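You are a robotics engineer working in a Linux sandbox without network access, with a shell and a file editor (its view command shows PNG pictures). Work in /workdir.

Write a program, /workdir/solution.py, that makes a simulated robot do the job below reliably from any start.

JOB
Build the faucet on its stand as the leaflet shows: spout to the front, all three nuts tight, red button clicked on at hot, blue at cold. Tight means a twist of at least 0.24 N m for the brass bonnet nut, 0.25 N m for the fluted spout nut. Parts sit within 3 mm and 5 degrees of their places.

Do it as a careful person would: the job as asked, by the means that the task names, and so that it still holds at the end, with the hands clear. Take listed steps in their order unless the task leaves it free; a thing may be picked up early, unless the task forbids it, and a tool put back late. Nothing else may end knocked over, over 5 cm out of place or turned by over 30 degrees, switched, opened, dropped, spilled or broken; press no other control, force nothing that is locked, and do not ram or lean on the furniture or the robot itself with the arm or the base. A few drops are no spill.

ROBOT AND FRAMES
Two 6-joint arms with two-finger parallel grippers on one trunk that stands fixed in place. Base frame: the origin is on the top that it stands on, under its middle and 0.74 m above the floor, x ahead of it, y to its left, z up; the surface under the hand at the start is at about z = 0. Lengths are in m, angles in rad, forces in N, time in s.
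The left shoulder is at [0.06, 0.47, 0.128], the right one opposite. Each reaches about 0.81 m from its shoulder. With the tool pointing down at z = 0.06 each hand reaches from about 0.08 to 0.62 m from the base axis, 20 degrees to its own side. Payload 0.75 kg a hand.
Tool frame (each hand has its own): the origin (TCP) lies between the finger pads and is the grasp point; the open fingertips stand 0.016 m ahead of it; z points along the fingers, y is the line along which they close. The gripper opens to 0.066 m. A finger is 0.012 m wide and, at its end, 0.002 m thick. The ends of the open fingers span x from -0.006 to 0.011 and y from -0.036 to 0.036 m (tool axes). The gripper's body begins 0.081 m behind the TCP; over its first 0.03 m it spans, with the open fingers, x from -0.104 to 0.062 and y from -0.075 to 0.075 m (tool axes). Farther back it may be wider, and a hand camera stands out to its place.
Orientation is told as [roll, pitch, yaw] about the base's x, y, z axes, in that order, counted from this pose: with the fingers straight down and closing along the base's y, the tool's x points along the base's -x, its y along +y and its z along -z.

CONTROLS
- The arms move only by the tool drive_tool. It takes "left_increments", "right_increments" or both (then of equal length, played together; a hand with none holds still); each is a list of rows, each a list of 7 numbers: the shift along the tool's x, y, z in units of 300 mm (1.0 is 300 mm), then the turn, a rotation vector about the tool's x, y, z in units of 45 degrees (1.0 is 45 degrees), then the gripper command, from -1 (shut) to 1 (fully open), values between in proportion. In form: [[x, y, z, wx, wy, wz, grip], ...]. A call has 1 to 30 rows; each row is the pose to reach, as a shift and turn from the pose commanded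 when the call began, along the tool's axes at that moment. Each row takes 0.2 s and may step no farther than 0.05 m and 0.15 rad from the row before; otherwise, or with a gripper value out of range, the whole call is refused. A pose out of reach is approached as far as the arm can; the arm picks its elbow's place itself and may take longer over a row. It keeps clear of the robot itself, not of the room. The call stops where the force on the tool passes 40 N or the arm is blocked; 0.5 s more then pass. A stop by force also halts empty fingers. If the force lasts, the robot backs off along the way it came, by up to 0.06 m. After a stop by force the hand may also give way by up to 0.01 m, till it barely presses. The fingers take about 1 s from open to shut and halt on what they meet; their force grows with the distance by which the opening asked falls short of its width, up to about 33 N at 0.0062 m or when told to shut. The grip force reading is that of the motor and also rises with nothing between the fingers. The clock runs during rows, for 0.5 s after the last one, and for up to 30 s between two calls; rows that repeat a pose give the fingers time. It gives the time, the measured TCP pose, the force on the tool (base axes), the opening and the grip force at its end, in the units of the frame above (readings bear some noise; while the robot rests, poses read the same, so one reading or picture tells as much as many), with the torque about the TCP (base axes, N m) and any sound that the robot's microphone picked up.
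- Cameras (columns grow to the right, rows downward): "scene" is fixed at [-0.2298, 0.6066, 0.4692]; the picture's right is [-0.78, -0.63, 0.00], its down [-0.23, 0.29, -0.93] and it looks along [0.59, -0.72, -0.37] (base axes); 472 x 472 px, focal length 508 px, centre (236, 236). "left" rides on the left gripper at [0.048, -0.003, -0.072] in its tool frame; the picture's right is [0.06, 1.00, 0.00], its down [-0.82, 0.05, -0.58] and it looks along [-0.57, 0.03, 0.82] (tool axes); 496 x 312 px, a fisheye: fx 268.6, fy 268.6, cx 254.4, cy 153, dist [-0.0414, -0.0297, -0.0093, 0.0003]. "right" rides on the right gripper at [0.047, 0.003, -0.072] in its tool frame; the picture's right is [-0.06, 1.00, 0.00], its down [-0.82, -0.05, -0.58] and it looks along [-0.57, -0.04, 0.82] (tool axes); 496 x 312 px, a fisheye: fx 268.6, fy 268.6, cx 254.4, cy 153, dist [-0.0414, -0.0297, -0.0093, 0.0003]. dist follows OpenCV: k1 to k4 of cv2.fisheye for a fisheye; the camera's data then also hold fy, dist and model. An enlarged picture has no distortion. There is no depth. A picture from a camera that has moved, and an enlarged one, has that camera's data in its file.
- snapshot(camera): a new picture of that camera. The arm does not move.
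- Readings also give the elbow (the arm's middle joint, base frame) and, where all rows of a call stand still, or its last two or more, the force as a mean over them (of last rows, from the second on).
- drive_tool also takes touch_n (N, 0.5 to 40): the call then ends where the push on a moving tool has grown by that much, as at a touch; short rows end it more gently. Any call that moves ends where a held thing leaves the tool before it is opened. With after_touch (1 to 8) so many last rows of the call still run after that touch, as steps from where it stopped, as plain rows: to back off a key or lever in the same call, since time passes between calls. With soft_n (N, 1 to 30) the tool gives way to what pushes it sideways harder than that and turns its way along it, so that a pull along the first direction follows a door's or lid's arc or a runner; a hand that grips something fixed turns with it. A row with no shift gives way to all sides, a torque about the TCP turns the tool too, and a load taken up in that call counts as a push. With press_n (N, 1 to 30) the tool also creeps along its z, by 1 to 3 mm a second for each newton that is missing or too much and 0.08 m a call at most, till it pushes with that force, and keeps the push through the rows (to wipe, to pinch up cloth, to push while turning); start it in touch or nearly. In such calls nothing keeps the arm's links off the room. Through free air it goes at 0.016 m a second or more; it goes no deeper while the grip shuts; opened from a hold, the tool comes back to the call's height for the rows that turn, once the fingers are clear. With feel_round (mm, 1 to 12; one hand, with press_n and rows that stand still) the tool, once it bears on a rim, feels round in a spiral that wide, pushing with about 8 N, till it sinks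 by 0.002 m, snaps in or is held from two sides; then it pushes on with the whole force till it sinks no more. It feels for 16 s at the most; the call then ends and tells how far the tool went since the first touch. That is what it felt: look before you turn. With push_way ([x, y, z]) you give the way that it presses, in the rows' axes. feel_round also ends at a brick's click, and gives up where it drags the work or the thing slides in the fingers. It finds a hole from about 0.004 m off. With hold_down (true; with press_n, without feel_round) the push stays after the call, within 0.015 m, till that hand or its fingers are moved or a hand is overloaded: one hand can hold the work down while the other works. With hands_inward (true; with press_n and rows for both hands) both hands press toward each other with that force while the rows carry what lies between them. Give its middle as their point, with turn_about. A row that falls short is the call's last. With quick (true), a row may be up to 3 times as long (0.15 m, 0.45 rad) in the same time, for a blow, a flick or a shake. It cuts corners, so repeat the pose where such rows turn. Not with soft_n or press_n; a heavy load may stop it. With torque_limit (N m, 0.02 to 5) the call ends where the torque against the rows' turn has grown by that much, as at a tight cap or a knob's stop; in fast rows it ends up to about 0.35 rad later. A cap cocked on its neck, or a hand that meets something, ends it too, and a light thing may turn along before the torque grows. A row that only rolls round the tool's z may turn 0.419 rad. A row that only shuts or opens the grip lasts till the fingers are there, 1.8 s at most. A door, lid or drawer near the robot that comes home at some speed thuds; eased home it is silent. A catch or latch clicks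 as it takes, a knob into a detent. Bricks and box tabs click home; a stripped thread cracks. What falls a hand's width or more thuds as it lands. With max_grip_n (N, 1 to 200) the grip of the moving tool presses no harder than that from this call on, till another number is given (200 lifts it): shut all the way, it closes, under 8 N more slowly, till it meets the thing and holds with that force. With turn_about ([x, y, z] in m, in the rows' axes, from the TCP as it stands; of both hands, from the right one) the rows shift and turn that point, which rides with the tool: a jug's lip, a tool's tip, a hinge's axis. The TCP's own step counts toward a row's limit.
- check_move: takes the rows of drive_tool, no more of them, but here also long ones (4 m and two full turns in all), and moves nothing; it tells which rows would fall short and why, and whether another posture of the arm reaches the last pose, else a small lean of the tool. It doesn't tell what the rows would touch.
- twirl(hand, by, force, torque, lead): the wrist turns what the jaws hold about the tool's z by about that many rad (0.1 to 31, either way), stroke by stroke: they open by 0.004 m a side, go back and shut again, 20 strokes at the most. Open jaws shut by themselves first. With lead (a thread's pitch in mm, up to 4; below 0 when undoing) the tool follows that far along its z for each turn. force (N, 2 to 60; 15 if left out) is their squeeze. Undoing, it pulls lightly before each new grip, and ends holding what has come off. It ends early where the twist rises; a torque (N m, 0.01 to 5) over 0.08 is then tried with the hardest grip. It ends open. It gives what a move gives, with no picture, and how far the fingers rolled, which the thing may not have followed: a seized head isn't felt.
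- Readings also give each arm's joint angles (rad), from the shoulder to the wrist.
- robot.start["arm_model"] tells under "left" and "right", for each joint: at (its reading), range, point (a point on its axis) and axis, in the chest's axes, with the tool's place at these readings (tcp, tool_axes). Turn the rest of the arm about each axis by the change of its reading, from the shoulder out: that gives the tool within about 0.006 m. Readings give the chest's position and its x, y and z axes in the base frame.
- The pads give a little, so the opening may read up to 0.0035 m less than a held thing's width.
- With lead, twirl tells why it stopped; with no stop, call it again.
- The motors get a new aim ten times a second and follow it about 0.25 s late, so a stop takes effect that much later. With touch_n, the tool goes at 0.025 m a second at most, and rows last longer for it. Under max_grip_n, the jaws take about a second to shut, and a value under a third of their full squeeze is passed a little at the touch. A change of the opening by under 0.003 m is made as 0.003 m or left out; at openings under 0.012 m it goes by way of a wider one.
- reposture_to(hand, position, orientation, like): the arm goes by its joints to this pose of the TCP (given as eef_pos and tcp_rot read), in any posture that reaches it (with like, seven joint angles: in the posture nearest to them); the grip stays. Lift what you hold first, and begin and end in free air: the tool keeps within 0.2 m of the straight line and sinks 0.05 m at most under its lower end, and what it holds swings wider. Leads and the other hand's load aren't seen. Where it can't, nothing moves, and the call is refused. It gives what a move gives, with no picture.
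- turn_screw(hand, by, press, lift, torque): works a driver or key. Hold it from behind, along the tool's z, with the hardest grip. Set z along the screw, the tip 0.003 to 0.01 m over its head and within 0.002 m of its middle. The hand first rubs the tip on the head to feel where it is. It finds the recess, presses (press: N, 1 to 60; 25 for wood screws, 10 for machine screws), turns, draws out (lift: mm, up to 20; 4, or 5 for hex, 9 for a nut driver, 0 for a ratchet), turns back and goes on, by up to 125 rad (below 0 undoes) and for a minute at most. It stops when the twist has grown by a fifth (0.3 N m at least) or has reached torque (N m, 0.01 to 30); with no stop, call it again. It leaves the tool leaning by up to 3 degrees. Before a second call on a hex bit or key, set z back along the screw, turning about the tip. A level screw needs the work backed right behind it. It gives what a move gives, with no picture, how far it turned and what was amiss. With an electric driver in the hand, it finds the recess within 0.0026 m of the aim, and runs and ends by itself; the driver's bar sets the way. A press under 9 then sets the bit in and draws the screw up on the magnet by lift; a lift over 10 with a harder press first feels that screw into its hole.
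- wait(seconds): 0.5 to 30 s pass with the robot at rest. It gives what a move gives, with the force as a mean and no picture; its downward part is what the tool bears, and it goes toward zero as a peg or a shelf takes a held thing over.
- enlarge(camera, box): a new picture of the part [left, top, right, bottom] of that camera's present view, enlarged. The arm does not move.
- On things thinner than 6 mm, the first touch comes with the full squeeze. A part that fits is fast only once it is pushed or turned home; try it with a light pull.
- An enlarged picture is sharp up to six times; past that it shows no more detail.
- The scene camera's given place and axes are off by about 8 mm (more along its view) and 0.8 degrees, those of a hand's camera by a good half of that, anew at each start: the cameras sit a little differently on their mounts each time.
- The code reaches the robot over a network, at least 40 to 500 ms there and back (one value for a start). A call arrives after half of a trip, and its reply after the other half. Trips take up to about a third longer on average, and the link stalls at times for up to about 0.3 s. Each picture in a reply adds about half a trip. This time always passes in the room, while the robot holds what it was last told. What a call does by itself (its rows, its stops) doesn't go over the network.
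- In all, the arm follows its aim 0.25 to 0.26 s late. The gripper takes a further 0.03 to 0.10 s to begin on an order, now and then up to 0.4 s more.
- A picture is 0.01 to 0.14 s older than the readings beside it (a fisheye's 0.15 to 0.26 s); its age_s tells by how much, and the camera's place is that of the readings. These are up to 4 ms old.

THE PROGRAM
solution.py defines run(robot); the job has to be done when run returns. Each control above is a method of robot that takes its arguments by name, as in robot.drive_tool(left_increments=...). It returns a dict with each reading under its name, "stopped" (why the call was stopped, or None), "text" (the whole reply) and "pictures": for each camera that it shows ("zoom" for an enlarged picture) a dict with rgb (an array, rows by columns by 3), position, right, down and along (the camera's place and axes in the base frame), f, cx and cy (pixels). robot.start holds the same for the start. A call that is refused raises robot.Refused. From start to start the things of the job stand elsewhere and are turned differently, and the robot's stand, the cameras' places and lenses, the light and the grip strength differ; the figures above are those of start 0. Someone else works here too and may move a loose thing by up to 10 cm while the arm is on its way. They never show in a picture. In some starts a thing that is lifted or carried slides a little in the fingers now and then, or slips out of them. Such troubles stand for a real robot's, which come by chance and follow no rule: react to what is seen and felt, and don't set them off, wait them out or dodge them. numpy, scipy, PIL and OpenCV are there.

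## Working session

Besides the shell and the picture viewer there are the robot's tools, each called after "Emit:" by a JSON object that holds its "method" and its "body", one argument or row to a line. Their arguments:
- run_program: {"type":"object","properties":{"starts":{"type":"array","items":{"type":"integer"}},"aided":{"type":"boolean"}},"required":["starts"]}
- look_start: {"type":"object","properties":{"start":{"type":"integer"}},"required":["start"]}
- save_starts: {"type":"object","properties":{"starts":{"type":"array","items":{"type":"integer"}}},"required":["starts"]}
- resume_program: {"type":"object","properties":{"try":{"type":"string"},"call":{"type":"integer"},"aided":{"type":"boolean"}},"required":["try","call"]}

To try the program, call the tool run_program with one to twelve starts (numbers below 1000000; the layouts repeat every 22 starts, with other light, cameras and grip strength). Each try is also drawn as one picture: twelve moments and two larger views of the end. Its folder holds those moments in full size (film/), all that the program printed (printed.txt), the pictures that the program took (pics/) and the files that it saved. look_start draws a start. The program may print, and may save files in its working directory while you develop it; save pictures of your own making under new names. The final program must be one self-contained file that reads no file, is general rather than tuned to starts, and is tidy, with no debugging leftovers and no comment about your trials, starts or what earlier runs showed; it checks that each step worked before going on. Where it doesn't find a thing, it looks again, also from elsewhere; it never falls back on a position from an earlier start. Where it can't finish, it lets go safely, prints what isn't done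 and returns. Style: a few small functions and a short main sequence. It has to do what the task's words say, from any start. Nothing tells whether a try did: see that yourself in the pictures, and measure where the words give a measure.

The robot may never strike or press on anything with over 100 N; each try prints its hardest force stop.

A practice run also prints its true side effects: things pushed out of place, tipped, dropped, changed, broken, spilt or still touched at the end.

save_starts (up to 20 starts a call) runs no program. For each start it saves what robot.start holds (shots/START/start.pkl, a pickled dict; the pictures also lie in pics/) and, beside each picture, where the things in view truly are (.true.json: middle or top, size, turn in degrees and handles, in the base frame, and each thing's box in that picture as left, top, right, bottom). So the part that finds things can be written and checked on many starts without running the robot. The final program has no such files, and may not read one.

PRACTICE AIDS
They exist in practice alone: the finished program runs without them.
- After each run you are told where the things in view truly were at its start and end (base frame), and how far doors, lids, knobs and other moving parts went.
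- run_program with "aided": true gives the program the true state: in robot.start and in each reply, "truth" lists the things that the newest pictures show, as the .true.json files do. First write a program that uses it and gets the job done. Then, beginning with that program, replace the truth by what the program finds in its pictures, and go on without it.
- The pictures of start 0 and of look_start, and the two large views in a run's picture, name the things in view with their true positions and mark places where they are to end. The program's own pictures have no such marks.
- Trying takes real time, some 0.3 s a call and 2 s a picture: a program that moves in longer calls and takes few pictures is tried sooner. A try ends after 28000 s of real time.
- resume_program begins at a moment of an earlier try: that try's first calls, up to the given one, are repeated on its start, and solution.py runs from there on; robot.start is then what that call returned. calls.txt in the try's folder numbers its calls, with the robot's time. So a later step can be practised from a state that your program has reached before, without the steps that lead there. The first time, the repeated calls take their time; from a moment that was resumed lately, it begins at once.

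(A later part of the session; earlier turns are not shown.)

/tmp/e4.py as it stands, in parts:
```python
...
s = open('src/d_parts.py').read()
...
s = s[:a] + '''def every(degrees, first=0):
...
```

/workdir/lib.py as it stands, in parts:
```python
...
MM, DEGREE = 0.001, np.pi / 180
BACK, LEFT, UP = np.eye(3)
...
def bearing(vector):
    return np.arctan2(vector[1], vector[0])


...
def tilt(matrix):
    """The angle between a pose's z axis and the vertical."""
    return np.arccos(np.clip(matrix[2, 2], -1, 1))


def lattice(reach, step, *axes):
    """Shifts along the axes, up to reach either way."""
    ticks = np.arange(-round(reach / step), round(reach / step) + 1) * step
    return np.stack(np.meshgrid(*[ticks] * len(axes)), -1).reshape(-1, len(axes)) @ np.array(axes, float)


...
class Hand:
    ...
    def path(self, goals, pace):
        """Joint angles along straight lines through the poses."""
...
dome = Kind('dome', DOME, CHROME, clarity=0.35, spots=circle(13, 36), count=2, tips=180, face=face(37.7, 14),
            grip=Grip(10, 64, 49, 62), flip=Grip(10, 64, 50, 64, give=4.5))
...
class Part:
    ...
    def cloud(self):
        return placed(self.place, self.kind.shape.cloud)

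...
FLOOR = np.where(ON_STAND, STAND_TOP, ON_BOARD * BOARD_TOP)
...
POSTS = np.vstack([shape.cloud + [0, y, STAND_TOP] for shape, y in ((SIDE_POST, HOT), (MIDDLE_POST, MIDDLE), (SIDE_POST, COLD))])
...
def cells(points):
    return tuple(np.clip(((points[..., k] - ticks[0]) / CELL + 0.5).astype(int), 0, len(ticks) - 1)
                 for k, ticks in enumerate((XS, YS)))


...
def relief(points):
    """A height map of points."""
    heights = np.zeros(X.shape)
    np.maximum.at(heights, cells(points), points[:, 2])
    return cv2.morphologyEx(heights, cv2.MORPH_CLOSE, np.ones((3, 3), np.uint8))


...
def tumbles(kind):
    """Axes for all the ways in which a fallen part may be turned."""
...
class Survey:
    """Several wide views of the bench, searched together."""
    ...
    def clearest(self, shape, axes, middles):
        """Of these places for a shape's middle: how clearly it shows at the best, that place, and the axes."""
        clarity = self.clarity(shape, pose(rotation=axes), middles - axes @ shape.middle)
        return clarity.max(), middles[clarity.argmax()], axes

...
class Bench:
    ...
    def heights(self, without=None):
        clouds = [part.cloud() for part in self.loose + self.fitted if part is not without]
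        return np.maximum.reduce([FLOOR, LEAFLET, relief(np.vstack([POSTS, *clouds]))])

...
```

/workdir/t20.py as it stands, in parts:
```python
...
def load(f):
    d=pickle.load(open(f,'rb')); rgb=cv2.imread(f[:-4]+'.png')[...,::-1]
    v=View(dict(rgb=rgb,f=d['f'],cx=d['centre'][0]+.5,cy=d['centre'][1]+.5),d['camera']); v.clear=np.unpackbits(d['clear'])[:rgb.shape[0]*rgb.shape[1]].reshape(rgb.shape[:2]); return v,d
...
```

View /workdir/v/a.png

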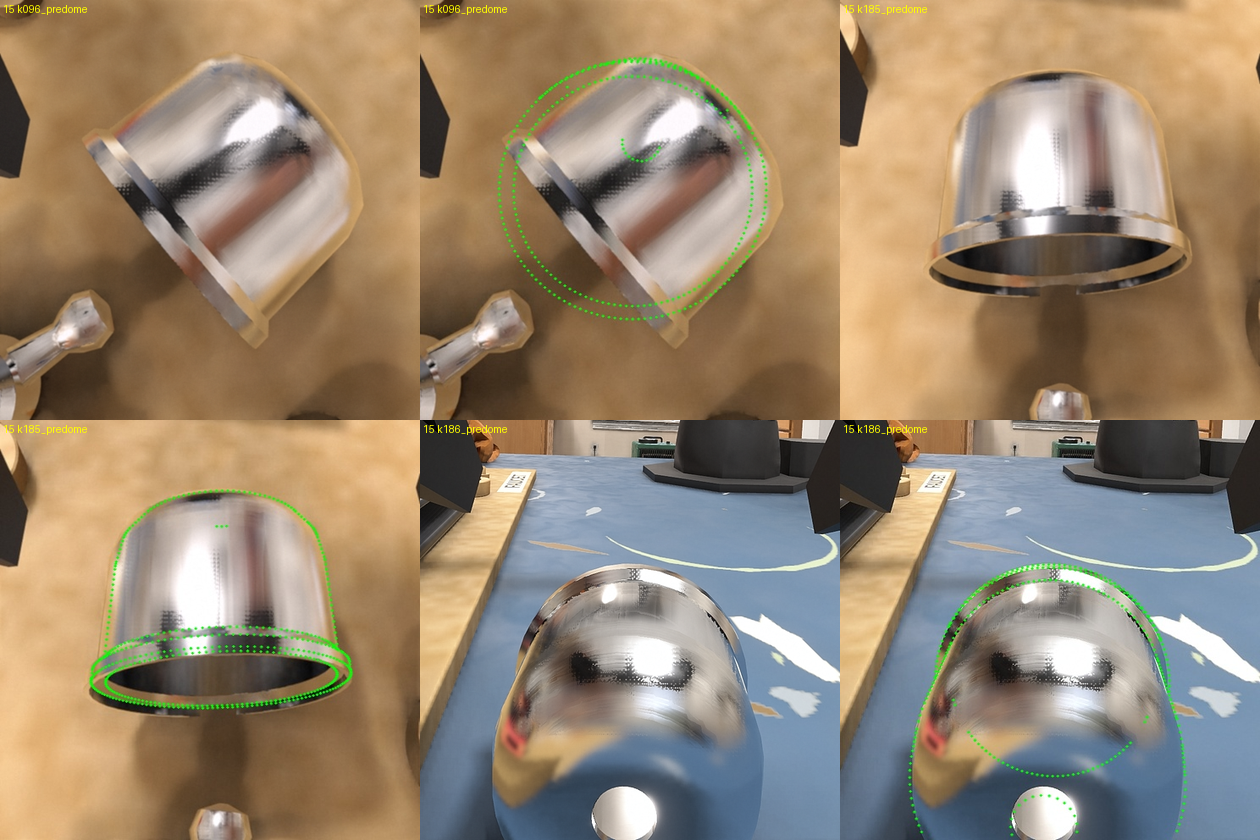

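```bash
cd /workdir && cat t36.py; echo ----; cat t43.py; echo ----; cat t44.py; echo; for d in runs/065_*; do awk -v d=${d#runs/} '/^== STEP/{s=$3} /fallen\?|^== DROP|CRASH|laid/{print d, s, substr($0,1,110)} /pre (dome|bonnet|cartridge).* t[1-9][0-9]+\./{print d,s,substr($0,1,170)}' $d/dev.log; done | cut -c10- | head -150
```

```text
# first-pass finder on the after views, against the truth
import sys,glob,time,pickle; import lib; from lib import *
from t20 import load
Survey.__init__=lib._init; Survey.clutter=lib._clutter
NAME={'chrome deck plate':deck_plate,'spout seal ring':seal_ring,'red index button':red_button,'blue index button':blue_button,'fiber gasket':gasket,'spray diverter':diverter,'valve cartridge':cartridge,'brass bonnet nut':bonnet_nut,'chrome dome':dome,'cross handle':handle,'swing spout':spout}
def scene(s,tag='after0'):
    d='runs/063_start%s'%s; a=pickle.load(open(d+'/after.pkl','rb'))
    views=[load(f)[0] for f in sorted(glob.glob(d+'/k*_%s*.pkl'%tag))]
    T=[(NAME[t['name']],(np.array(t['centre'])-[a['x0'],-.08,0]),t['tilt']) for t in a['things']]
    kinds={k.name:k for k in KINDS}
    return views,T,[Part(kinds[n],p) for n,p in a['fitted']]
def mid(part):
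    c=part.kind.shape.cloud; return placed(part.place,(c.min(0)+c.max(0))/2)
def judge(part,T):
    c=[t for t in T if t[0] is part.kind]
    if not c: return '?'
    t=min(c,key=lambda t:np.linalg.norm(t[1]-mid(part))); e=np.linalg.norm(t[1]-mid(part))/MM; dt=abs(t[2]-np.degrees(tilt(part.place)))
    if part.kind in (gasket,seal_ring): dt=min(dt,abs(180-t[2]-np.degrees(tilt(part.place))))
    return 'ok' if e<4 and dt<10 else 'BAD(e%.0f t%d/%.0f)'%(e,t[2],np.degrees(tilt(part.place)))
if __name__=='__main__':
  for s in sys.argv[1:]:
    views,T,fitted=scene(s); seen=Survey(views); loose=[]; out=[]; t0=time.time()
    free=(LEAFLET==0)&(swollen(relief(POSTS),2*MM)==0)
    for kind in KINDS:
        missing=kind.count-sum(p.kind is kind for p in fitted)
        parts=seen.find(kind,kind.rests,missing,free) if missing else []
        loose+=parts
        out+=['%s %s'%(kind.name,judge(p,T)) for p in parts if judge(p,T) not in ('ok','?')]+['-'+kind.name]*(missing-len(parts))
    pickle.dump([(p.kind.name,p.place) for p in loose],open('/tmp/first%s.pkl'%s,'wb'))
    print(s,'%.0fs'%(time.time()-t0),'; '.join(out),flush=True)
----
# fallen-part finder of src on all dropped kinds
from t36 import *
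kinds={k.name:k for k in KINDS}
def olds(s): return [load(f)[0] for f in sorted(glob.glob('runs/063_start%s/k*_wide.pkl'%s))[:14]]
for s in map(int,sys.argv[1:]):
    views,T,fitted=scene(s); seen=Survey(views); loose=[Part(kinds[n],p) for n,p in pickle.load(open('/tmp/first%s.pkl'%s,'rb'))]
    drops=[l.split('DROP ')[1].rsplit(' ',1)[0] for l in open('runs/063_start%d/dev.log'%s) if l.startswith('== DROP')]
    earlier=olds(s); res=[]
    for kind in [kinds[n] for n in drops]+[seal_ring]*(s==61):
        if not kind.tips: continue
        t0=time.time()
        known=[p for p in loose if p.kind is not kind and judge(p,T)=='ok']+fitted
        heights=np.maximum.reduce([FLOOR,LEAFLET,relief(np.vstack([POSTS,*[p.cloud() for p in known]]))])
        support=np.maximum(FLOOR,relief(fitted[0].cloud()))
        out=[]
        for v,seed in seen.lumps(kind,earlier,swollen(heights,2*MM)+(LEAFLET>0)):
            p,c=seen.lying(kind,seed,support)
            d=min([np.linalg.norm(t[1]-mid(p)) for t in T if t[0] is kind] or [9])/MM
            res.append((kind.name,v,c,p.place))
            out.append('v%.2f c%.2f %s t%.0f'%(v,c,judge(p,T) if d<30 else 'x%s'%(mid(p)/MM).round().astype(int),np.degrees(tilt(p.place))))
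        print(s,kind.name,[t[2] for t in T if t[0] is kind],'%.0fs'%(time.time()-t0),'; '.join(out).replace('  ',' ').replace('[ ','['),flush=True)
    pickle.dump(res,open('/tmp/fallen%d.pkl'%s,'wb'))
----
from t36 import *
kinds={k.name:k for k in KINDS}
for s in (58,59,60,61,62,63,64,66,67,68,69,70):
    d=pickle.load(open('runs/063_start%d/after.pkl'%s,'rb'))
    views,T,fitted=scene(s)
    res=pickle.load(open('/tmp/fallen%d.pkl'%s,'rb'))
    for name in dict.fromkeys(r[0] for r in res):
        if name not in ('bonnet nut','dome','cartridge','gasket','handle','seal ring'): continue
        out=[]
        for n,v,c,pl in res:
            if n!=name: continue
            p=Part(kinds[n],pl); dd=min([np.linalg.norm(t[1]-mid(p)) for t in T if t[0] is p.kind] or [9])/MM
            out.append('%s v%.2f c%.2f t%.0f z%.0f%s'%('OK' if dd<8 else 'x',v,c,np.degrees(tilt(pl)),mid(p)[2]/MM,' S' if ON_STAND[cells(mid(p))] else ''))
        print(s,name,[('%s z%.0f%s'%(t[2],t[1][2]/MM,' S' if ON_STAND[cells(t[1])] else '')) for t in T if t[0].name==name],'|','; '.join(out))

108 6 == DROP 0.55
108 6    fallen? bonnet nut v 0.48 c 0.45 (-13.6 174.0 11.5 y23 t0.0)
108 6    fallen? bonnet nut v 0.47 c 0.45 (-13.6 173.1 11.5 y21 t1.5)
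108 6    fallen? bonnet nut v 0.46 c 0.45 (-13.6 174.0 12.0 y23 t0.0)
108 6    fallen? bonnet nut v 0.48 c 0.46 (-13.6 173.1 11.5 y21 t1.5)
108 9    laid (-119.9 -1.6 3.7 y120 t11.4)
108 13 == DROP 0.47
108 13    fallen? dome v 0.51 c 0.36 (10.6 258.9 19.7 y118 t7.9)
108 13    fallen? dome v 0.57 c 0.37 (10.8 257.1 22.4 y115 t20.4)
108 13    fallen? dome v 0.17 c 0.28 (160.0 158.3 42.9 y168 t132.2)
108 13    pre dome k141 (10.8 256.5 22.4 y115 t20.4) moved [-0.1 -0.7  0.  -0. ] c 0.12 TRUE d[ 1.7 -4.4 -3.2] z9 y253 t90 slide [ 0.5 -0.2]
108 13    fallen? dome v 0.51 c 0.36 (10.2 258.0 20.1 y112 t7.3)
108 13    fallen? dome v 0.57 c 0.37 (10.6 256.7 22.3 y119 t20.0)
108 13    fallen? dome v 0.18 c 0.29 (168.2 153.5 37.1 y-16 t45.0)
108 13    pre dome k170 (12.0 254.1 22.3 y119 t20.0) moved [ 1.5 -2.6  0.   0. ] c 0.18 TRUE d[-0.3 -2.4 -3.2] z9 y253 t90 slide [ 0.8 -0. ]
108 13    fallen? dome v 0.51 c 0.35 (9.9 257.0 22.4 y59 t11.9)
108 13    fallen? dome v 0.57 c 0.37 (11.3 257.0 20.5 y151 t12.4)
108 13    fallen? dome v 0.18 c 0.29 (161.0 158.8 41.3 y168 t131.9)
108 13    fallen? dome v 0.59 c 0.37 (9.5 257.0 22.4 y59 t11.6)
108 13    fallen? dome v 0.18 c 0.30 (170.5 156.8 31.5 y-18 t52.3)
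108 13    fallen? dome v 0.51 c 0.36 (11.1 258.9 19.2 y118 t7.9)
108 13    fallen? dome v 0.57 c 0.37 (11.1 256.5 22.8 y119 t23.5)
108 13    fallen? dome v 0.18 c 0.30 (170.4 152.7 34.9 y-15 t44.2)
108 13    pre dome k241 (10.7 258.2 22.8 y119 t23.5) moved [-0.4  1.7 -0.  -0. ] c 0.17 TRUE d[ 1.9 -7.2 -3.2] z9 y253 t90 slide [ 0.4 -0. ]
108 13   CRASH ], pointing(-inward * hand.outward, lean)))
108 17   CRASH Traceback (most recent call last):
109 2 == DROP 0.44
109 2    fallen? cartridge v 0.29 c 0.36 (12.7 157.3 19.8 y108 t82.0)
109 2    fallen? cartridge v 0.31 c 0.36 (13.1 157.3 20.2 y108 t81.9)
109 2    fallen? cartridge v 0.28 c 0.37 (12.7 157.3 19.8 y108 t82.0)
109 2    fallen? cartridge v 0.30 c 0.36 (13.2 157.3 19.8 y108 t82.0)
109 2    fallen? cartridge v 0.30 c 0.36 (13.1 157.3 19.7 y108 t81.9)
109 2    fallen? cartridge v 0.29 c 0.36 (13.2 157.3 19.8 y108 t82.0)
109 2    fallen? cartridge v 0.31 c 0.36 (12.5 157.3 19.3 y108 t80.9)
109 2    fallen? cartridge v 0.31 c 0.36 (13.2 157.3 20.1 y108 t82.6)
109 2   CRASH Traceback (most recent call last):
109 5 == DROP 0.54
109 5    fallen? bonnet nut v 0.48 c 0.42 (-13.8 -220.9 28.0 y-18 t93.6)
109 5    laid (-135.0 44.6 -1.5 y-90 t0.2)
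109 9    laid (-119.9 -0.1 3.7 y120 t11.3)
109 10    laid (-13.5 -300.0 10.5 y-0 t0.4)
109 12    fallen? dome v 0.24 c 0.22 (-4.7 156.4 34.8 y87 t108.0)
109 17    laid (-119.5 105.1 -0.6 y30 t0.2)
110 6 == DROP 0.58
110 6    fallen? bonnet nut v 0.40 c 0.45 (-11.1 200.5 34.0 y180 t178.5)
110 6    pre bonnet nut k042 (-10.6 201.6 34.0 y-179 t178.5) moved [0.5 1.1 0.  1.1] c 0.17 TRUE d[-0.1 -1.6  0. ] z12 y156 t180 slide [0.4 0.2]
110 6    laid (-164.4 178.6 16.6 y-120 t89.5)
110 6    pre bonnet nut k043 (-162.7 179.3 18.5 y-119 t90.0) moved [ 1.7  0.7 -0.   1. ] c 0.17 TRUE d[ 0.  -0.7 -2.5] z-8 y241 t90 slide [ 0.6 -0.1]
110 6   CRASH ^^^^^^^^^^^^^^^^^^^^^^^^^^^^^^^^
111 2 == DROP 0.30
111 2    fallen? cartridge v 0.41 c 0.44 (-41.2 177.4 22.7 y-105 t49.1)
111 2    pre cartridge k034 (-41.2 177.5 22.7 y-105 t49.1) moved [ 0.   0.1 -0.   0. ] c 0.35 TRUE d[-0.2 -0.1  0.4] z11 y19 t49 slide [ 0.2 -0.3]
111 2    laid (-119.9 103.6 -0.3 y-90 t0.4)
111 9    laid (-120.0 -1.2 2.6 y120 t11.2)
111 13 == DROP 0.31
111 13    fallen? dome v 0.23 c 0.54 (22.5 196.0 12.0 y-10 t0.0)
111 14    laid (-134.1 134.8 0.1 y-30 t0.2)
111 17    laid (-119.9 135.0 -0.0 y-60 t0.2)
112 5 == DROP 0.29
112 5    fallen? bonnet nut v 0.43 c 0.50 (-31.1 -281.0 11.0 y6 t0.0)
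112 5    fallen? bonnet nut v 0.35 c 0.48 (1.8 -260.7 11.0 y6 t3.4)
112 9    laid (-120.4 -1.3 6.7 y120 t11.3)
112 13 == DROP 0.55
112 13    fallen? dome v 0.48 c 0.58 (6.1 227.0 49.5 y-0 t179.0)
112 13    pre dome k099 (7.3 226.0 49.5 y6 t179.0) moved [ 1.2 -1.   0.   5.7] c 0.32 TRUE d[-1.7  1.   0.5] z12 y227 t180 slide [0.4 0.3]
112 13    laid (-135.5 270.6 23.6 y120 t89.3)
112 13    pre dome k101 (-128.0 274.0 26.3 y119 t90.0) moved [ 7.6  3.3  0.  -0.8] c 0.35 TRUE d[ 2.2  0.4 -2.3] z-11 y120 t90 slide [0.4 0.3]
112 13    laid (-168.5 134.1 1.7 y-151 t0.3)
112 17    laid (-150.2 105.3 1.9 y-0 t0.2)
113 1 == DROP 0.27
113 6 == DROP 0.30
113 6    fallen? bonnet nut v 0.49 c 0.46 (-24.4 262.5 15.1 y55 t16.4)
113 6    pre bonnet nut k057 (-24.8 262.7 15.1 y55 t16.4) moved [-0.4  0.2 -0.  -0.3] c 0.21 TRUE d[0.4 0.3 1.4] z10 y-3 t15 slide [-0.1 -0. ]
113 6    laid (-135.2 105.8 -2.4 y-30 t0.4)
113 9    laid (-120.9 -1.0 1.6 y120 t11.4)
113 14    laid (-135.1 134.0 0.3 y-30 t0.2)
113 17    laid (-119.8 134.5 -0.9 y-90 t0.1)
94 5 == DROP 0.33
94 5    fallen? bonnet nut v 0.47 c 0.46 (18.1 -264.5 33.0 y-92 t175.5)
94 5    laid (-136.0 14.8 -1.4 y-90 t0.2)
94 6    pre bonnet nut k043 (19.0 -263.2 33.0 y-92 t175.5) moved [ 0.9  1.3  0.  -0.2] c 0.30 TRUE d[-0.9 -1.   1. ] z12 y-39 t180 slide [0.6 0.8]
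94 6    laid (-119.7 121.1 17.5 y80 t89.5)
94 6    pre bonnet nut k044 (-119.6 120.5 18.5 y74 t90.0) moved [ 0.1 -0.6 -0.  -6. ] c 0.20 TRUE d[-0.4 -3.1 -2.5] z-8 y80 t90 slide [0.6 0.3]
94 6    laid (-133.0 76.2 9.1 y1 t0.6)
94 9    laid (-121.0 0.1 1.9 y120 t10.8)
94 12    fallen? dome v 0.45 c 0.47 (18.1 -280.0 10.0 y-4 t1.0)
94 13 == DROP 0.53
94 13    fallen? dome v 0.36 c 0.38 (-113.8 458.3 23.5 y-106 t88.6)
94 13    pre dome k114 (-114.3 459.8 23.5 y-106 t88.6) moved [-0.4  1.4  0.  -0.1] c 0.22 TRUE d[-5.5 -5.5  1.1] z-10 y254 t90 slide [1.3 2.5]
94 13   CRASH Traceback (most recent call last):
94 15   CRASH Traceback (most recent call last):
95 1 == DROP 0.44
95 6 == DROP 0.57
95 6    fallen? bonnet nut v 0.38 c 0.43 (-5.1 177.0 33.7 y-175 t176.1)
95 6    fallen? bonnet nut v 0.41 c 0.43 (-5.5 177.1 33.7 y-151 t179.6)
95 6    fallen? bonnet nut v 0.40 c 0.43 (-5.5 177.2 34.2 y-111 t179.1)
95 6    pre bonnet nut k085 (-5.5 177.7 34.2 y-110 t179.1) moved [ 0.   0.5 -0.   0.3] c 0.20 TRUE d[-0.5 -0.5 -0.2] z12 y-84 t180 slide [ 0.5 -0.1]
95 6    laid (-58.6 301.5 27.6 y40 t89.2)
95 6    pre bonnet nut k086 (-55.7 304.7 30.5 y40 t90.0) moved [ 2.9  3.2 -0.   0.4] c 0.19 TRUE d[ 0.3  0.1 -2.5] z4 y221 t90 slide [ 0.8 -0.7]
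95 6    laid (-134.8 105.9 3.7 y-120 t0.2)
95 9    laid (-120.0 -1.6 8.7 y120 t11.5)
95 13    fallen? dome v 0.34 c 0.56 (14.5 223.9 10.5 y-4 t1.0)
95 17    laid (-150.3 104.8 2.5 y60 t0.3)
96 6 == DROP 0.51
96 6    fallen? bonnet nut v 0.45 c 0.44 (-18.3 189.2 17.6 y-40 t23.3)
96 6    pre bonnet nut k042 (-18.9 189.6 17.6 y-39 t23.3) moved [-0.6  0.4  0.   1.7] c 0.23 TRUE d[-0.4 -0.8  1.3] z9 y-37 t25 slide [ 0.7 -0.4]
96 6    laid (-135.3 105.2 0.9 y60 t0.2)
96 9    laid (-120.6 -0.2 2.7 y120 t11.2)
96 13 == DROP 0.51
96 13    fallen? dome v 0.46 c 0.36 (-19.2 297.0 34.6 y-63 t90.6)
96 13    pre dome k083 (-18.9 294.4 34.6 y-63 t90.6) moved [ 0.3 -2.6 -0.   0.9] c 0.30 TRUE d[0.2 2.5 1.6] z6 y-62 t90 slide [ 0.6 -0.6]
96 13    fallen? dome v 0.48 c 0.35 (-14.2 284.8 15.4 y2 t11.4)
96 13    fallen? dome v 0.55 c 0.37 (-10.9 284.5 17.2 y180 t8.5)
96 13    fallen? dome v 0.38 c 0.29 (-274.8 54.2 34.3 y-46 t144.4)
96 13    fallen? dome v 0.19 c 0.30 (185.0 171.8 46.8 y144 t141.0)
96 13    fallen? dome v 0.57 c 0.36 (-10.9 284.8 17.3 y-177 t9.9)
96 13    fallen? dome v 0.38 c 0.29 (-274.8 54.2 34.3 y-46 t144.4)
96 13    fallen? dome v 0.19 c 0.31 (169.6 155.4 32.0 y-23 t53.7)
96 13    fallen? dome v 0.47 c 0.35 (-14.2 284.8 16.4 y2 t11.4)
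96 13    fallen? dome v 0.55 c 0.37 (-10.9 284.5 17.2 y180 t8.5)
96 13    fallen? dome v 0.37 c 0.28 (-274.8 54.7 34.3 y-46 t144.4)
96 13    fallen? dome v 0.19 c 0.31 (185.7 171.3 46.0 y147 t139.9)
96 13    fallen? dome v 0.57 c 0.35 (-11.7 284.5 18.3 y-177 t11.1)
96 13    fallen? dome v 0.37 c 0.28 (-274.8 54.7 34.3 y-46 t144.4)
96 13    fallen? dome v 0.19 c 0.34 (185.5 173.7 42.5 y151 t133.6)
96 13    fallen? dome v 0.47 c 0.36 (-12.1 284.6 19.2 y-178 t9.6)
96 13    fallen? dome v 0.55 c 0.37 (-10.9 284.5 17.2 y180 t8.5)
96 13    fallen? dome v 0.31 c 0.29 (-275.2 54.9 34.0 y-53 t145.1)
96 13    fallen? dome v 0.19 c 0.30 (169.2 149.7 30.9 y-21 t48.1)
96 13   CRASH ], pointing(-inward * hand.outward, lean)))
96 17    laid (-152.2 132.5 -1.0 y-0 t0.5)
97 2 == DROP 0.49
97 2    fallen? cartridge v 0.33 c 0.41 (-19.6 157.4 18.8 y170 t79.9)
97 2    fallen? cartridge v 0.34 c 0.41 (-19.5 157.7 18.8 y171 t79.7)
97 2    fallen? cartridge v 0.34 c 0.41 (-19.6 157.4 18.8 y170 t79.9)
97 2    fallen? cartridge v 0.36 c 0.40 (-19.6 157.7 18.5 y170 t79.0)
97 2    fallen? cartridge v 0.37 c 0.41 (-19.5 157.6 18.4 y170 t80.0)
97 2    fallen? cartridge v 0.36 c 0.41 (-19.6 157.5 18.7 y170 t79.5)
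97 2    fallen? cartridge v 0.35 c 0.42 (-19.5 157.9 18.7 y171 t79.5)
97 2    fallen? cartridge v 0.34 c 0.41 (-19.5 157.6 18.9 y170 t80.0)
97 2   CRASH Traceback (most recent call last):
97 5 == DROP 0.40
97 5    fallen? bonnet nut v 0.48 c 0.46 (-22.1 -233.4 10.5 y21 t1.5)
97 5    fallen? bonnet nut v 0.20 c 0.24 (-69.8 144.4 59.2 y1 t107.7)
97 9    laid (-120.9 -3.0 3.8 y120 t11.6)
97 17    laid (-134.7 104.3 0.1 y30 t0.4)
98 6 == DROP 0.58
98 6    fallen? bonnet nut v 0.36 c 0.43 (-6.4 195.3 37.0 y178 t165.0)
98 6    pre bonnet nut k042 (-6.3 196.1 37.0 y177 t165.0) moved [ 0.1  0.7  0.  -0.5] c 0.19 TRUE d[ 0.2 -1.2 -0.4] z10 y237 t165 slide [ 0.6 -0.7]
98 6    fallen? bonnet nut v 0.36 c 0.43 (-6.8 195.3 37.1 y177 t166.5)
```

```bash
cd /workdir && cat > t48.py <<'EOF'
# clarity by tilt band for fallen domes
import sys,glob,time,pickle,re; import lib; from lib import *
from t20 import load
Survey.__init__=lib._init; Survey.clutter=lib._clutter
def surveys(d):
    fs=sorted(glob.glob(d+'/k*_wide.pkl')); ns=[int(os.path.basename(f)[1:4]) for f in fs]
    return [fs[i:i+14] for i in range(0,len(fs)-13,14)]
CASES={'066_start115':(37,-233),'065_start108':(10,255),'065_start96':(-12,285),'065_start94':(-118,440),'065_start112':(6,227)}
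if __name__=='__main__':
  for name in sys.argv[1:]:
    ss=surveys('runs/'+name); print(name,[os.path.basename(s[0])[:4] for s in ss])
    spot=np.array([*CASES[name],0])*MM
    seen=Survey([load(f)[0] for f in ss[-1]]); shape=dome.shape; heights=np.maximum(FLOOR,relief(POSTS))
    shifts=spot+lattice(14*MM,2*MM,BACK,LEFT); bands={}; t0=time.time()
    for axes in tumbles(dome):
        points=(shape.cloud[::len(shape.cloud)//200+1]-shape.middle)@axes.T
        lifts=(heights[cells(points+shifts[:,None])]-points[:,2]).max(1,keepdims=True)
        for more in (-1,3,7):
            c,m,_=seen.clearest(shape,axes,shifts+(lifts+more*MM)*UP)
            k=(round(np.degrees(tilt(axes))),more)
            if c>bands.get(k,(0,))[0]: bands[k]=(c,m,axes)
    for t in sorted({k[0] for k in bands}):
        print('  t%3d'%t,'  '.join('%.3f (%4.0f %4.0f y%4.0f)'%(bands[t,m][0],*bands[t,m][1][:2]/MM,np.degrees(bearing(bands[t,m][2][:,2]))) for m in (-1,3,7)))
    print(time.time()-t0)
EOF
python3 t48.py 066_start115 065_start108 065_start96 065_start94 065_start112
```

```text
066_start115 ['k001', 'k047', 'k065', 'k082', 'k097', 'k112', 'k126', 'k141', 'k156', 'k171']
  t  0 0.247 (  37 -229 y   0)  0.240 (  35 -229 y   0)  0.229 (  35 -231 y   0)
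  t 11 0.274 (  35 -231 y-120)  0.269 (  35 -233 y-120)  0.250 (  33 -233 y-120)
  t 21 0.277 (  35 -235 y -90)  0.262 (  35 -237 y -90)  0.262 (  37 -239 y -90)
  t 32 0.270 (  33 -239 y-100)  0.270 (  39 -241 y -80)  0.264 (  39 -243 y -80)
  t 42 0.271 (  37 -243 y -82)  0.264 (  39 -243 y -82)  0.259 (  37 -243 y -98)
  t 53 0.255 (  35 -243 y -83)  0.242 (  37 -243 y -97)  0.228 (  27 -245 y-125)
  t 64 0.222 (  27 -243 y-124)  0.218 (  27 -245 y-137)  0.213 (  31 -245 y-124)
  t 74 0.215 (  29 -245 y-135)  0.204 (  27 -245 y-135)  0.190 (  29 -245 y-135)
  t 85 0.263 (  35 -229 y  98)  0.236 (  33 -229 y  98)  0.199 (  31 -239 y-175)
  t 95 0.264 (  35 -229 y  98)  0.240 (  33 -231 y  98)  0.209 (  33 -231 y  98)
  t106 0.202 (  41 -237 y-169)  0.193 (  39 -237 y-158)  0.196 (  37 -235 y-158)
  t116 0.235 (  45 -231 y  12)  0.226 (  45 -235 y  12)  0.221 (  37 -243 y-149)
  t127 0.253 (  43 -233 y  14)  0.236 (  41 -235 y  14)  0.215 (  43 -235 y  14)
  t138 0.238 (  37 -231 y  33)  0.220 (  45 -231 y  33)  0.209 (  45 -235 y  16)
  t148 0.239 (  27 -229 y 140)  0.212 (  41 -233 y  40)  0.200 (  39 -233 y  40)
  t159 0.265 (  29 -233 y 150)  0.227 (  27 -233 y 150)  0.201 (  41 -235 y  30)
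  t169 0.255 (  35 -233 y 120)  0.229 (  31 -237 y 180)  0.205 (  35 -239 y-120)
  t180 0.222 (  35 -235 y   0)  0.217 (  37 -237 y   0)  0.200 (  37 -237 y   0)
5.382795572280884
065_start108 ['k001', 'k028', 'k043', 'k058', 'k073', 'k113', 'k127', 'k142', 'k156', 'k171', 'k185', 'k199', 'k213', 'k227', 'k245']
  t  0 0.370 (   6  263 y   0)  0.368 (   6  261 y   0)  0.357 (   6  261 y   0)
  t 11 0.413 (  10  261 y   0)  0.411 (  12  261 y   0)  0.411 (  12  261 y   0)
  t 21 0.427 (  14  265 y  30)  0.425 (  14  263 y  30)  0.411 (  16  259 y   0)
  t 32 0.417 (  16  265 y  40)  0.413 (  14  269 y  60)  0.399 (  18  267 y  40)
  t 42 0.396 (  14  269 y  65)  0.390 (  22  261 y  16)  0.391 (  24  261 y  16)
  t 53 0.393 (   8  263 y 166)  0.383 (   8  263 y 166)  0.375 (  10  263 y 166)
  t 64 0.407 (   8  263 y 161)  0.396 (   8  261 y 161)  0.398 (  10  263 y 161)
  t 74 0.368 (  12  263 y 158)  0.358 (  12  263 y 169)  0.354 (  14  263 y 158)
  t 85 0.345 (  18  263 y -22)  0.350 (  18  263 y -22)  0.342 (  18  261 y -22)
  t 95 0.351 (  14  267 y -22)  0.359 (  14  265 y -22)  0.359 (  16  265 y -22)
  t106 0.332 (  12  269 y -23)  0.340 (  12  269 y -23)  0.348 (  14  267 y -23)
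  t116 0.266 (  24  269 y  37)  0.263 (  -4  249 y-161)  0.266 (   0  269 y 137)
  t127 0.332 (  22  267 y  42)  0.329 (  24  265 y  42)  0.331 (  24  265 y  42)
  t138 0.354 (  22  261 y  33)  0.345 (  24  261 y  33)  0.336 (  24  261 y  33)
  t148 0.371 (  24  255 y -40)  0.373 (  24  253 y -40)  0.373 (  24  253 y -40)
  t159 0.374 (  16  255 y -60)  0.362 (  20  257 y -30)  0.362 (  22  257 y -30)
  t169 0.362 (  10  259 y-120)  0.347 (  12  255 y-120)  0.347 (  24  253 y -60)
  t180 0.353 (  12  257 y   0)  0.349 (  22  253 y   0)  0.353 (  24  253 y   0)
6.171488046646118
065_start96 ['k001', 'k028', 'k069', 'k084', 'k098', 'k112', 'k126', 'k140', 'k154', 'k168', 'k182']
  t  0 0.330 ( -10  287 y   0)  0.341 ( -10  285 y   0)  0.332 ( -10  285 y   0)
  t 11 0.366 ( -12  285 y 180)  0.355 ( -14  283 y 180)  0.339 ( -14  281 y-120)
  t 21 0.342 ( -16  283 y 180)  0.337 ( -16  283 y 180)  0.319 ( -18  283 y 180)
  t 32 0.344 ( -20  283 y 180)  0.328 ( -20  279 y-160)  0.317 ( -22  277 y-160)
  t 42 0.326 ( -22  283 y 180)  0.309 ( -24  283 y 180)  0.297 ( -26  283 y 180)
  t 53 0.291 ( -24  285 y 180)  0.270 ( -22  277 y-138)  0.246 ( -24  275 y-138)
  t 64 0.257 ( -22  279 y-137)  0.246 ( -22  279 y-137)  0.227 ( -24  295 y 174)
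  t 74 0.247 ( -22  285 y-146)  0.226 ( -14  277 y -67)  0.231 ( -20  287 y 124)
  t 85 0.296 ( -12  283 y -65)  0.269 ( -14  283 y -65)  0.224 ( -16  281 y -65)
  t 95 0.284 ( -12  285 y -65)  0.286 ( -14  285 y -65)  0.259 ( -14  285 y -65)
  t106 0.224 ( -12  287 y  45)  0.233 ( -12  287 y  45)  0.231 ( -12  287 y  45)
  t116 0.256 (  -6  293 y  25)  0.237 (  -6  293 y  25)  0.230 (  -4  295 y  12)
  t127 0.268 ( -10  291 y  28)  0.266 (  -2  295 y  14)  0.264 (  -2  293 y  14)
  t138 0.284 (  -8  279 y -33)  0.285 (  -4  293 y  16)  0.276 (  -4  293 y  16)
  t148 0.309 ( -12  279 y -40)  0.297 ( -12  279 y -40)  0.283 ( -10  281 y -20)
  t159 0.324 ( -14  281 y -60)  0.294 ( -16  279 y -60)  0.273 ( -14  281 y -30)
  t169 0.320 ( -16  283 y -60)  0.298 ( -16  287 y   0)  0.273 ( -20  285 y-120)
  t180 0.314 ( -16  289 y   0)  0.296 ( -18  287 y   0)  0.274 ( -20  287 y   0)
6.456125497817993
065_start94 ['k001', 'k026', 'k047', 'k083', 'k100']
  t  0 0.301 (-110  442 y   0)  0.311 (-118  444 y   0)  0.312 (-110  438 y   0)
  t 11 0.318 (-112  436 y-120)  0.311 (-108  436 y -60)  0.304 (-118  446 y  60)
  t 21 0.307 (-118  442 y   0)  0.306 (-116  440 y   0)  0.303 (-116  440 y   0)
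  t 32 0.303 (-114  446 y  20)  0.284 (-112  440 y   0)  0.283 (-112  432 y -40)
  t 42 0.272 (-110  438 y -16)  0.261 (-110  432 y -33)  0.260 (-122  428 y -98)
  t 53 0.246 (-118  436 y -97)  0.250 (-118  432 y -97)  0.250 (-116  430 y -83)
  t 64 0.289 (-118  436 y -99)  0.278 (-118  430 y -99)  0.247 (-118  428 y -99)
  t 74 0.300 (-118  436 y-101)  0.261 (-118  432 y-101)  0.219 (-118  428 y-101)
  t 85 0.336 (-118  436 y -98)  0.267 (-118  434 y -98)  0.209 (-118  430 y -98)
  t 95 0.323 (-120  440 y-109)  0.285 (-118  438 y-109)  0.248 (-116  442 y  76)
  t106 0.215 (-118  436 y 169)  0.216 (-116  434 y 169)  0.208 (-126  440 y 158)
  t116 0.232 (-126  446 y 149)  0.223 (-126  444 y 149)  0.193 (-108  436 y  25)
  t127 0.241 (-128  444 y 152)  0.216 (-126  442 y 152)  0.203 (-110  438 y  28)
  t138 0.241 (-116  450 y  82)  0.210 (-120  438 y 164)  0.196 (-110  434 y  16)
  t148 0.248 (-120  444 y 100)  0.232 (-110  438 y  40)  0.202 (-120  436 y 100)
  t159 0.264 (-114  438 y  60)  0.244 (-120  442 y 120)  0.220 (-120  438 y 120)
  t169 0.257 (-118  444 y 180)  0.241 (-120  440 y 180)  0.232 (-120  438 y 180)
  t180 0.245 (-114  442 y   0)  0.232 (-118  442 y   0)  0.225 (-118  440 y   0)
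3.1629252433776855
065_start112 ['k001', 'k026', 'k041', 'k085']
  t  0 0.460 (  12  225 y   0)  0.465 (  12  227 y   0)  0.468 (  10  227 y   0)
  t 11 0.469 (   8  223 y 180)  0.479 (   6  225 y 180)  0.483 (   6  225 y 180)
  t 21 0.486 (   4  225 y 180)  0.493 (   4  227 y 180)  0.498 (   4  229 y 150)
  t 32 0.465 (   2  225 y-160)  0.470 (   4  229 y 140)  0.465 (   4  229 y 140)
  t 42 0.446 (   4  231 y 131)  0.442 (   2  231 y 131)  0.418 (   0  233 y 131)
  t 53 0.438 (   0  227 y 180)  0.425 (   2  233 y 125)  0.392 (   0  235 y 125)
  t 64 0.421 (   0  229 y 161)  0.400 (   0  231 y 161)  0.363 (   0  231 y 161)
  t 74 0.401 (   0  231 y 158)  0.384 (   0  231 y 158)  0.352 (   0  233 y 146)
  t 85 0.337 (   2  231 y 153)  0.339 (   2  231 y 153)  0.321 (   2  231 y 142)
  t 95 0.264 (   6  227 y  98)  0.252 (   6  227 y  98)  0.241 (   6  229 y  98)
  t106 0.211 (   6  221 y 101)  0.206 (   6  225 y 101)  0.209 (   6  231 y  79)
  t116 0.301 (  20  215 y -37)  0.292 (  20  217 y -37)  0.279 (  20  217 y -37)
  t127 0.379 (  14  215 y -55)  0.368 (  14  215 y -55)  0.342 (  14  217 y -55)
  t138 0.441 (  12  221 y -49)  0.425 (  12  221 y -49)  0.400 (  14  223 y -33)
  t148 0.483 (  10  221 y -60)  0.475 (  12  223 y -40)  0.442 (  10  223 y -40)
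  t159 0.498 (  10  223 y -60)  0.497 (  10  225 y -30)  0.454 (  10  225 y -30)
  t169 0.533 (  10  227 y   0)  0.515 (   8  225 y -60)  0.464 (   4  227 y-120)
  t180 0.571 (   6  227 y   0)  0.554 (   6  227 y   0)  0.492 (   6  229 y   0)
6.5238776206970215
```

```bash
cd /workdir && ./st 065_start96 13 24 200; ./st 065_start94 13 40 200;  ./st 065_start110 6 60 200 | tail -42
```

```text
== STEP 13 dome y=102 call 1068 t=2020 00:24:35 cpu 135 rss 281
 plan dome left 3.3 (29.8 209.5 38.0 h-15 l0) -> (0.9 100.0 82.0 h-60 l0)
 pre dome k068 (28.3 208.5 12.0 y-0 t0.0) moved [0.3 -1.5 0. -0. ] c 0.44 TRUE d[-0.3 0.5 -0. ] z12 y0 t0 slide [0.4 -0.3]
 settle 0.3/-0.7
 settle 0.3/-0.4
 reach [0.1 -0.3 -0.4 0. -0.2 0.3] [0.9 -2.9 4.8]
 shut [0.3 0.1 -0.8] w 47.3 f 27.8
== DROP 0.51
 TROUBLE the dome is not in the fingers
 settle 0.4/-1.5
 sink 4 30.3/3 25.1/5 .. 9.8/4 6.0/4 -1.0/-1 -5.2/5 [-0.3 0.1]
 proud -5.2
 fallen? dome v 0.46 c 0.36 (-19.2 297.0 34.6 y-63 t90.6)
 plan dome left 38.4 (-11.5 281.4 46.4 h-63 l0) -> (28.3 206.1 50.3 h40 l1)
 pre dome k083 (-18.9 294.4 34.6 y-63 t90.6) moved [0.3 -2.6 -0. 0.9] c 0.30 TRUE d[0.2 2.5 1.6] z6 y-62 t90 slide [0.6 -0.6]
 settle 0.6/-1.0
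 settle 0.4/-0.2
 reach [-0.4 0. -0.2 0. 0.3 -0. ] [1.7 -1.6 4.1]
 shut [0.5 0.6 -1.1] w 47.5 f 27.9
 #1142 drive_tool: stopped in row 5 (left hand): the held thing left the tool
 TROUBLE the left hand was stopped: stopped in row 5 (left hand): the held thing left the tool
 restate [0.3 0.2 0.3 0.1 -0.1 -0.1] [2.8 -3.7 2.4] True
 settle 2.4/-1.2 0.8/1.7 0.7/0.6
 sink 4 26.7/4 23.5/5 .. 12.9/4 8.6/5 3.3/5 -3.0/4 [-0.1 0.4]
== STEP 13 dome y=102 call 1233 t=2490 00:39:35 cpu 152 rss 262
 plan dome left 3.1 (31.3 208.7 38.0 h-45 l0) -> (0.9 100.0 82.0 h-60 l0)
 pre dome k099 (30.7 210.2 12.0 y-0 t0.0) moved [0.7 0.2 0. -0. ] c 0.46 TRUE d[-3.7 -2.2 -0. ] z12 y0 t0 slide [1.5 2.2]
 settle 0.4/-0.8
 settle 1.0/0.2
 reach [0.9 0.4 0.2 0.1 -0.1 -0.1] [2.3 -2.1 4.8]
 shut [0.9 0.2 -0.3] w 47.4 f 27.7
== DROP 0.53
 TROUBLE the dome is not in the fingers
 settle 0.6/0.1
 sink 4 28.4/3 28.2/15 28.2/19 [-0.8 -0.4]
 proud 28.2
 settle 0.7/0.9 0.4/0.2
 sink 4 25.3/5 22.4/6 .. 8.1/5 5.3/5 0.8/4 -2.5/5 [-0. 0.3]
 proud -2.5
 fallen? dome v 0.36 c 0.38 (-113.8 458.3 23.5 y-106 t88.6)
 plan dome left 20.6 (-121.0 432.8 31.0 h-107 l45) -> (-135.0 141.9 26.7 h-90 l44)
 #1308 drive_tool: left hand out of reach, approached as far as the arm can: row 22 (row 22: the arm would meet the robot's body; short by 0.006 m and 0.0 rad)
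 pre dome k114 (-114.3 459.8 23.5 y-106 t88.6) moved [-0.4 1.4 0. -0.1] c 0.22 TRUE d[-5.5 -5.5 1.1] z-10 y254 t90 slide [1.3 2.5]
 #1313 drive_tool: left hand out of reach, approached as far as the arm can: row 4 (row 4: the arm would meet the robot's body; short by 0.005 m and 0.0 rad)
 #1314 drive_tool: left hand out of reach, approached as far as the arm can: row 6 (row 6: the arm would meet the robot's body; short by 0.006 m and 0.0 rad)
 #1315 drive_tool: left hand out of reach, approached as far as the arm can: row 5 (row 5: the arm would meet the robot's body; short by 0.003 m and 0.0 rad)
 #1316 drive_tool: left hand out of reach, approached as far as the arm can: row 5 (row 5: the arm would meet the robot's body; short by 0.003 m and 0.0 rad)
 #1317 drive_tool: left hand out of reach, approached as far as the arm can: row 6 (row 6: the arm would meet the robot's body; short by 0.006 m and 0.0 rad)
 #1318 drive_tool: left hand out of reach, approached as far as the arm can: row 6 (row 6: the arm would meet the robot's body; short by 0.006 m and 0.0 rad)
 #1319 drive_tool: left hand out of reach, approached as far as the arm can: row 5 (row 5: the arm would meet the robot's body; short by 0.003 m and 0.0 rad)
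 #1320 drive_tool: left hand out of reach, approached as far as the arm can: row 6 (row 6: the arm would meet the robot's body; short by 0.006 m and 0.0 rad)
 settle 2.2/20.8 1.3/21.4 1.6/20.9 1.8/20.8 2.2/20.5 2.0/20.5 2.1/20.3 3.3/20.1
 #1321 drive_tool: left hand out of reach, approached as far as the arm can: row 5 (row 5: the arm would meet the robot's body; short by 0.004 m and 0.0 rad)
 #1322 drive_tool: left hand out of reach, approached as far as the arm can: row 10 (row 10: the arm would meet the robot's body; short by 0.004 m and 0.0 rad)
 #1323 drive_tool: left hand out of reach, approached as far as the arm can: row 10 (row 10: the arm would meet the robot's body; short by 0.004 m and 0.0 rad)
 #1324 drive_tool: left hand out of reach, approached as far as the arm can: row 10 (row 10: the arm would meet the robot's body; short by 0.003 m and 0.0 rad)
 #1325 drive_tool: left hand out of reach, approached as far as the arm can: row 10 (row 10: the arm would meet the robot's body; short by 0.003 m and 0.0 rad)
 #1326 drive_tool: left hand out of reach, approached as far as the arm can: row 10 (row 10: the arm would meet the robot's body; short by 0.005 m and 0.0 rad)
 #1327 drive_tool: left hand out of reach, approached as far as the arm can: row 10 (row 10: the arm would meet the robot's body; short by 0.005 m and 0.0 rad)
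 #1328 drive_tool: left hand out of reach, approached as far as the arm can: row 10 (row 10: the arm would meet the robot's body; short by 0.006 m and 0.017 rad)
 settle 4.8/59.5 4.8/58.9 5.1/58.0 4.9/56.1 4.8/53.9 3.9/52.0 4.7/51.1 4.5/50.5
 reach [-0.8 -4.4 50.5 0.8 0.8 1.4] [2.1 -9. -2.1]
 TROUBLE something keeps the fingers from the dome
 #1332 drive_tool: stopped in row 9 (left hand): the force on the tool passed its limit at 48 N
 settle 0.1/-0.5
 reach [0.1 0. -0.5 -0. 0.2 -0.1] [0.7 -2. 4.8]
 shut [0.4 0.1 -0.9] w 36.0 f 32.9
 sink 4 7.9/5~0.4 4.4/4~0.2 1.3/4~0.2 -1.4/5~0.2 -1.6/9~0.5 -1.8/12~1.5 [0.7 -1.3]
 laid (-164.4 178.6 16.6 y-120 t89.5)
 plan bonnet nut left 16.7 (-175.7 159.1 25.6 h-120 l45) -> (-135.0 112.1 22.5 h-90 l45)
 pre bonnet nut k043 (-162.7 179.3 18.5 y-119 t90.0) moved [1.7 0.7 -0. 1. ] c 0.17 TRUE d[0. -0.7 -2.5] z-8 y241 t90 slide [0.6 -0.1]
 settle 1.1/-0.5
 #564 drive_tool: left hand out of reach, approached as far as the arm can: row 3 (row 3: the arm would meet the robot's body; short by 0.003 m and 0.0 rad)
 #565 drive_tool: left hand out of reach, approached as far as the arm can: row 5 (row 5: the arm would meet the robot's body; short by 0.004 m and 0.0 rad)
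 #566 drive_tool: left hand out of reach, approached as far as the arm can: row 6 (row 6: the arm would meet the robot's body; short by 0.004 m and 0.0 rad)
 #567 drive_tool: left hand out of reach, approached as far as the arm can: row 6 (row 6: the arm would meet the robot's body; short by 0.006 m and 0.0 rad)
 #568 drive_tool: left hand out of reach, approached as far as the arm can: row 6 (row 6: the arm would meet the robot's body; short by 0.005 m and 0.0 rad)
 #569 drive_tool: left hand out of reach, approached as far as the arm can: row 6 (row 6: the arm would meet the robot's body; short by 0.006 m and 0.0 rad)
 #570 drive_tool: left hand out of reach, approached as far as the arm can: row 6 (row 6: the arm would meet the robot's body; short by 0.006 m and 0.0 rad)
 #571 drive_tool: left hand out of reach, approached as far as the arm can: row 6 (row 6: the arm would meet the robot's body; short by 0.005 m and 0.0 rad)
 settle 1.0/27.3 1.1/26.7 1.6/26.8 1.9/26.8 2.0/26.9 2.3/26.0 2.8/25.9 4.2/25.5
 reach [4.2 0.4 25.5 0.1 0.1 0.4] [0.8 -4.6 5.2]
 TROUBLE something keeps the fingers from the bonnet nut
 #579 drive_tool: left hand out of reach, approached as far as the arm can: row 1 (row 1: the arm is stretched; short by 0.01 m and 0.017 rad)
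 #580 drive_tool: left hand out of reach, approached as far as the arm can: row 1 (row 1: the arm is stretched; short by 0.028 m and 0.035 rad)
 #581 drive_tool: left hand out of reach, approached as far as the arm can: row 1 (row 1: the arm is stretched; short by 0.035 m and 0.035 rad)
 #582 drive_tool: left hand out of reach, approached as far as the arm can: row 1 (row 1: the arm is stretched; short by 0.041 m and 0.052 rad)
 #583 drive_tool: left hand out of reach, approached as far as the arm can: row 1 (row 1: the arm is stretched; short by 0.023 m and 0.017 rad)
 #584 drive_tool: left hand out of reach, approached as far as the arm can: row 1 (row 1: the arm is stretched; short by 0.025 m and 0.017 rad)
 #585 drive_tool: left hand out of reach, approached as far as the arm can: row 1 (row 1: the arm is stretched; short by 0.026 m and 0.017 rad)
 #586 drive_tool: left hand out of reach, approached as far as the arm can: row 1 (row 1: the arm is stretched; short by 0.027 m and 0.017 rad)
 settle 52.7/23.1 52.7/23.0 52.8/23.1 52.8/23.1 53.3/19.9 53.6/22.7 53.6/22.8 53.8/21.8
 sink 4 47.1/3 47.7/2 49.5/-2 49.8/-1 50.1/-1 [-64.1 16.8]
 #592 drive_tool: left hand out of reach, approached as far as the arm can: row 4 (row 4: the arm is stretched; short by 0.008 m and 0.017 rad)
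 #593 drive_tool: left hand out of reach, approached as far as the arm can: row 1 (row 1: the arm is stretched; short by 0.027 m and 0.017 rad)
 proud 43.1
 #594 drive_tool: left hand out of reach, approached as far as the arm can: row 5 (row 5: the arm is stretched; short by 0.001 m and 0.105 rad)
 #598 drive_tool: left hand out of reach, approached as far as the arm can: row 4 (row 4: the arm is stretched; short by 0.003 m and 0.052 rad)
 #600 drive_tool: left hand out of reach, approached as far as the arm can: row 19 (row 19: the arm is stretched; short by 0.004 m and 0.052 rad)
 #601 drive_tool: left hand out of reach, approached as far as the arm can: row 24 (row 24: the arm is stretched; short by 0.003 m and 0.052 rad)
 #602 drive_tool: left hand out of reach, approached as far as the arm can: row 15 (row 15: joint 5 at its end (1 is at the shoulder); short by 0.005 m and 0.052 rad)
 #603 drive_tool: left hand out of reach, approached as far as the arm can: row 11 (row 11: joint 5 at its end (1 is at the shoulder); short by 0.009 m and 0.052 rad)
 #604 drive_tool: left hand out of reach, approached as far as the arm can: row 12 (row 12: joint 5 at its end (1 is at the shoulder); short by 0.008 m and 0.052 rad)
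 #605 drive_tool: left hand out of reach, approached as far as the arm can: row 11 (row 11: joint 5 at its end (1 is at the shoulder); short by 0.012 m and 0.07 rad)
 settle 84.2/-4.0 76.0/-2.2 74.2/-17.0 74.1/8.8 81.3/17.6 82.2/24.1 86.3/17.2 106.8/28.2
 #606 drive_tool: left hand out of reach, approached as far as the arm can: row 1 (row 1: joint 5 at its end (1 is at the shoulder); short by 0.042 m and 0.14 rad)
```

```bash
cd /workdir && ./mo 3 420 065_start108:141+,241+ 065_start96:083+
```

```text
(no output)
```

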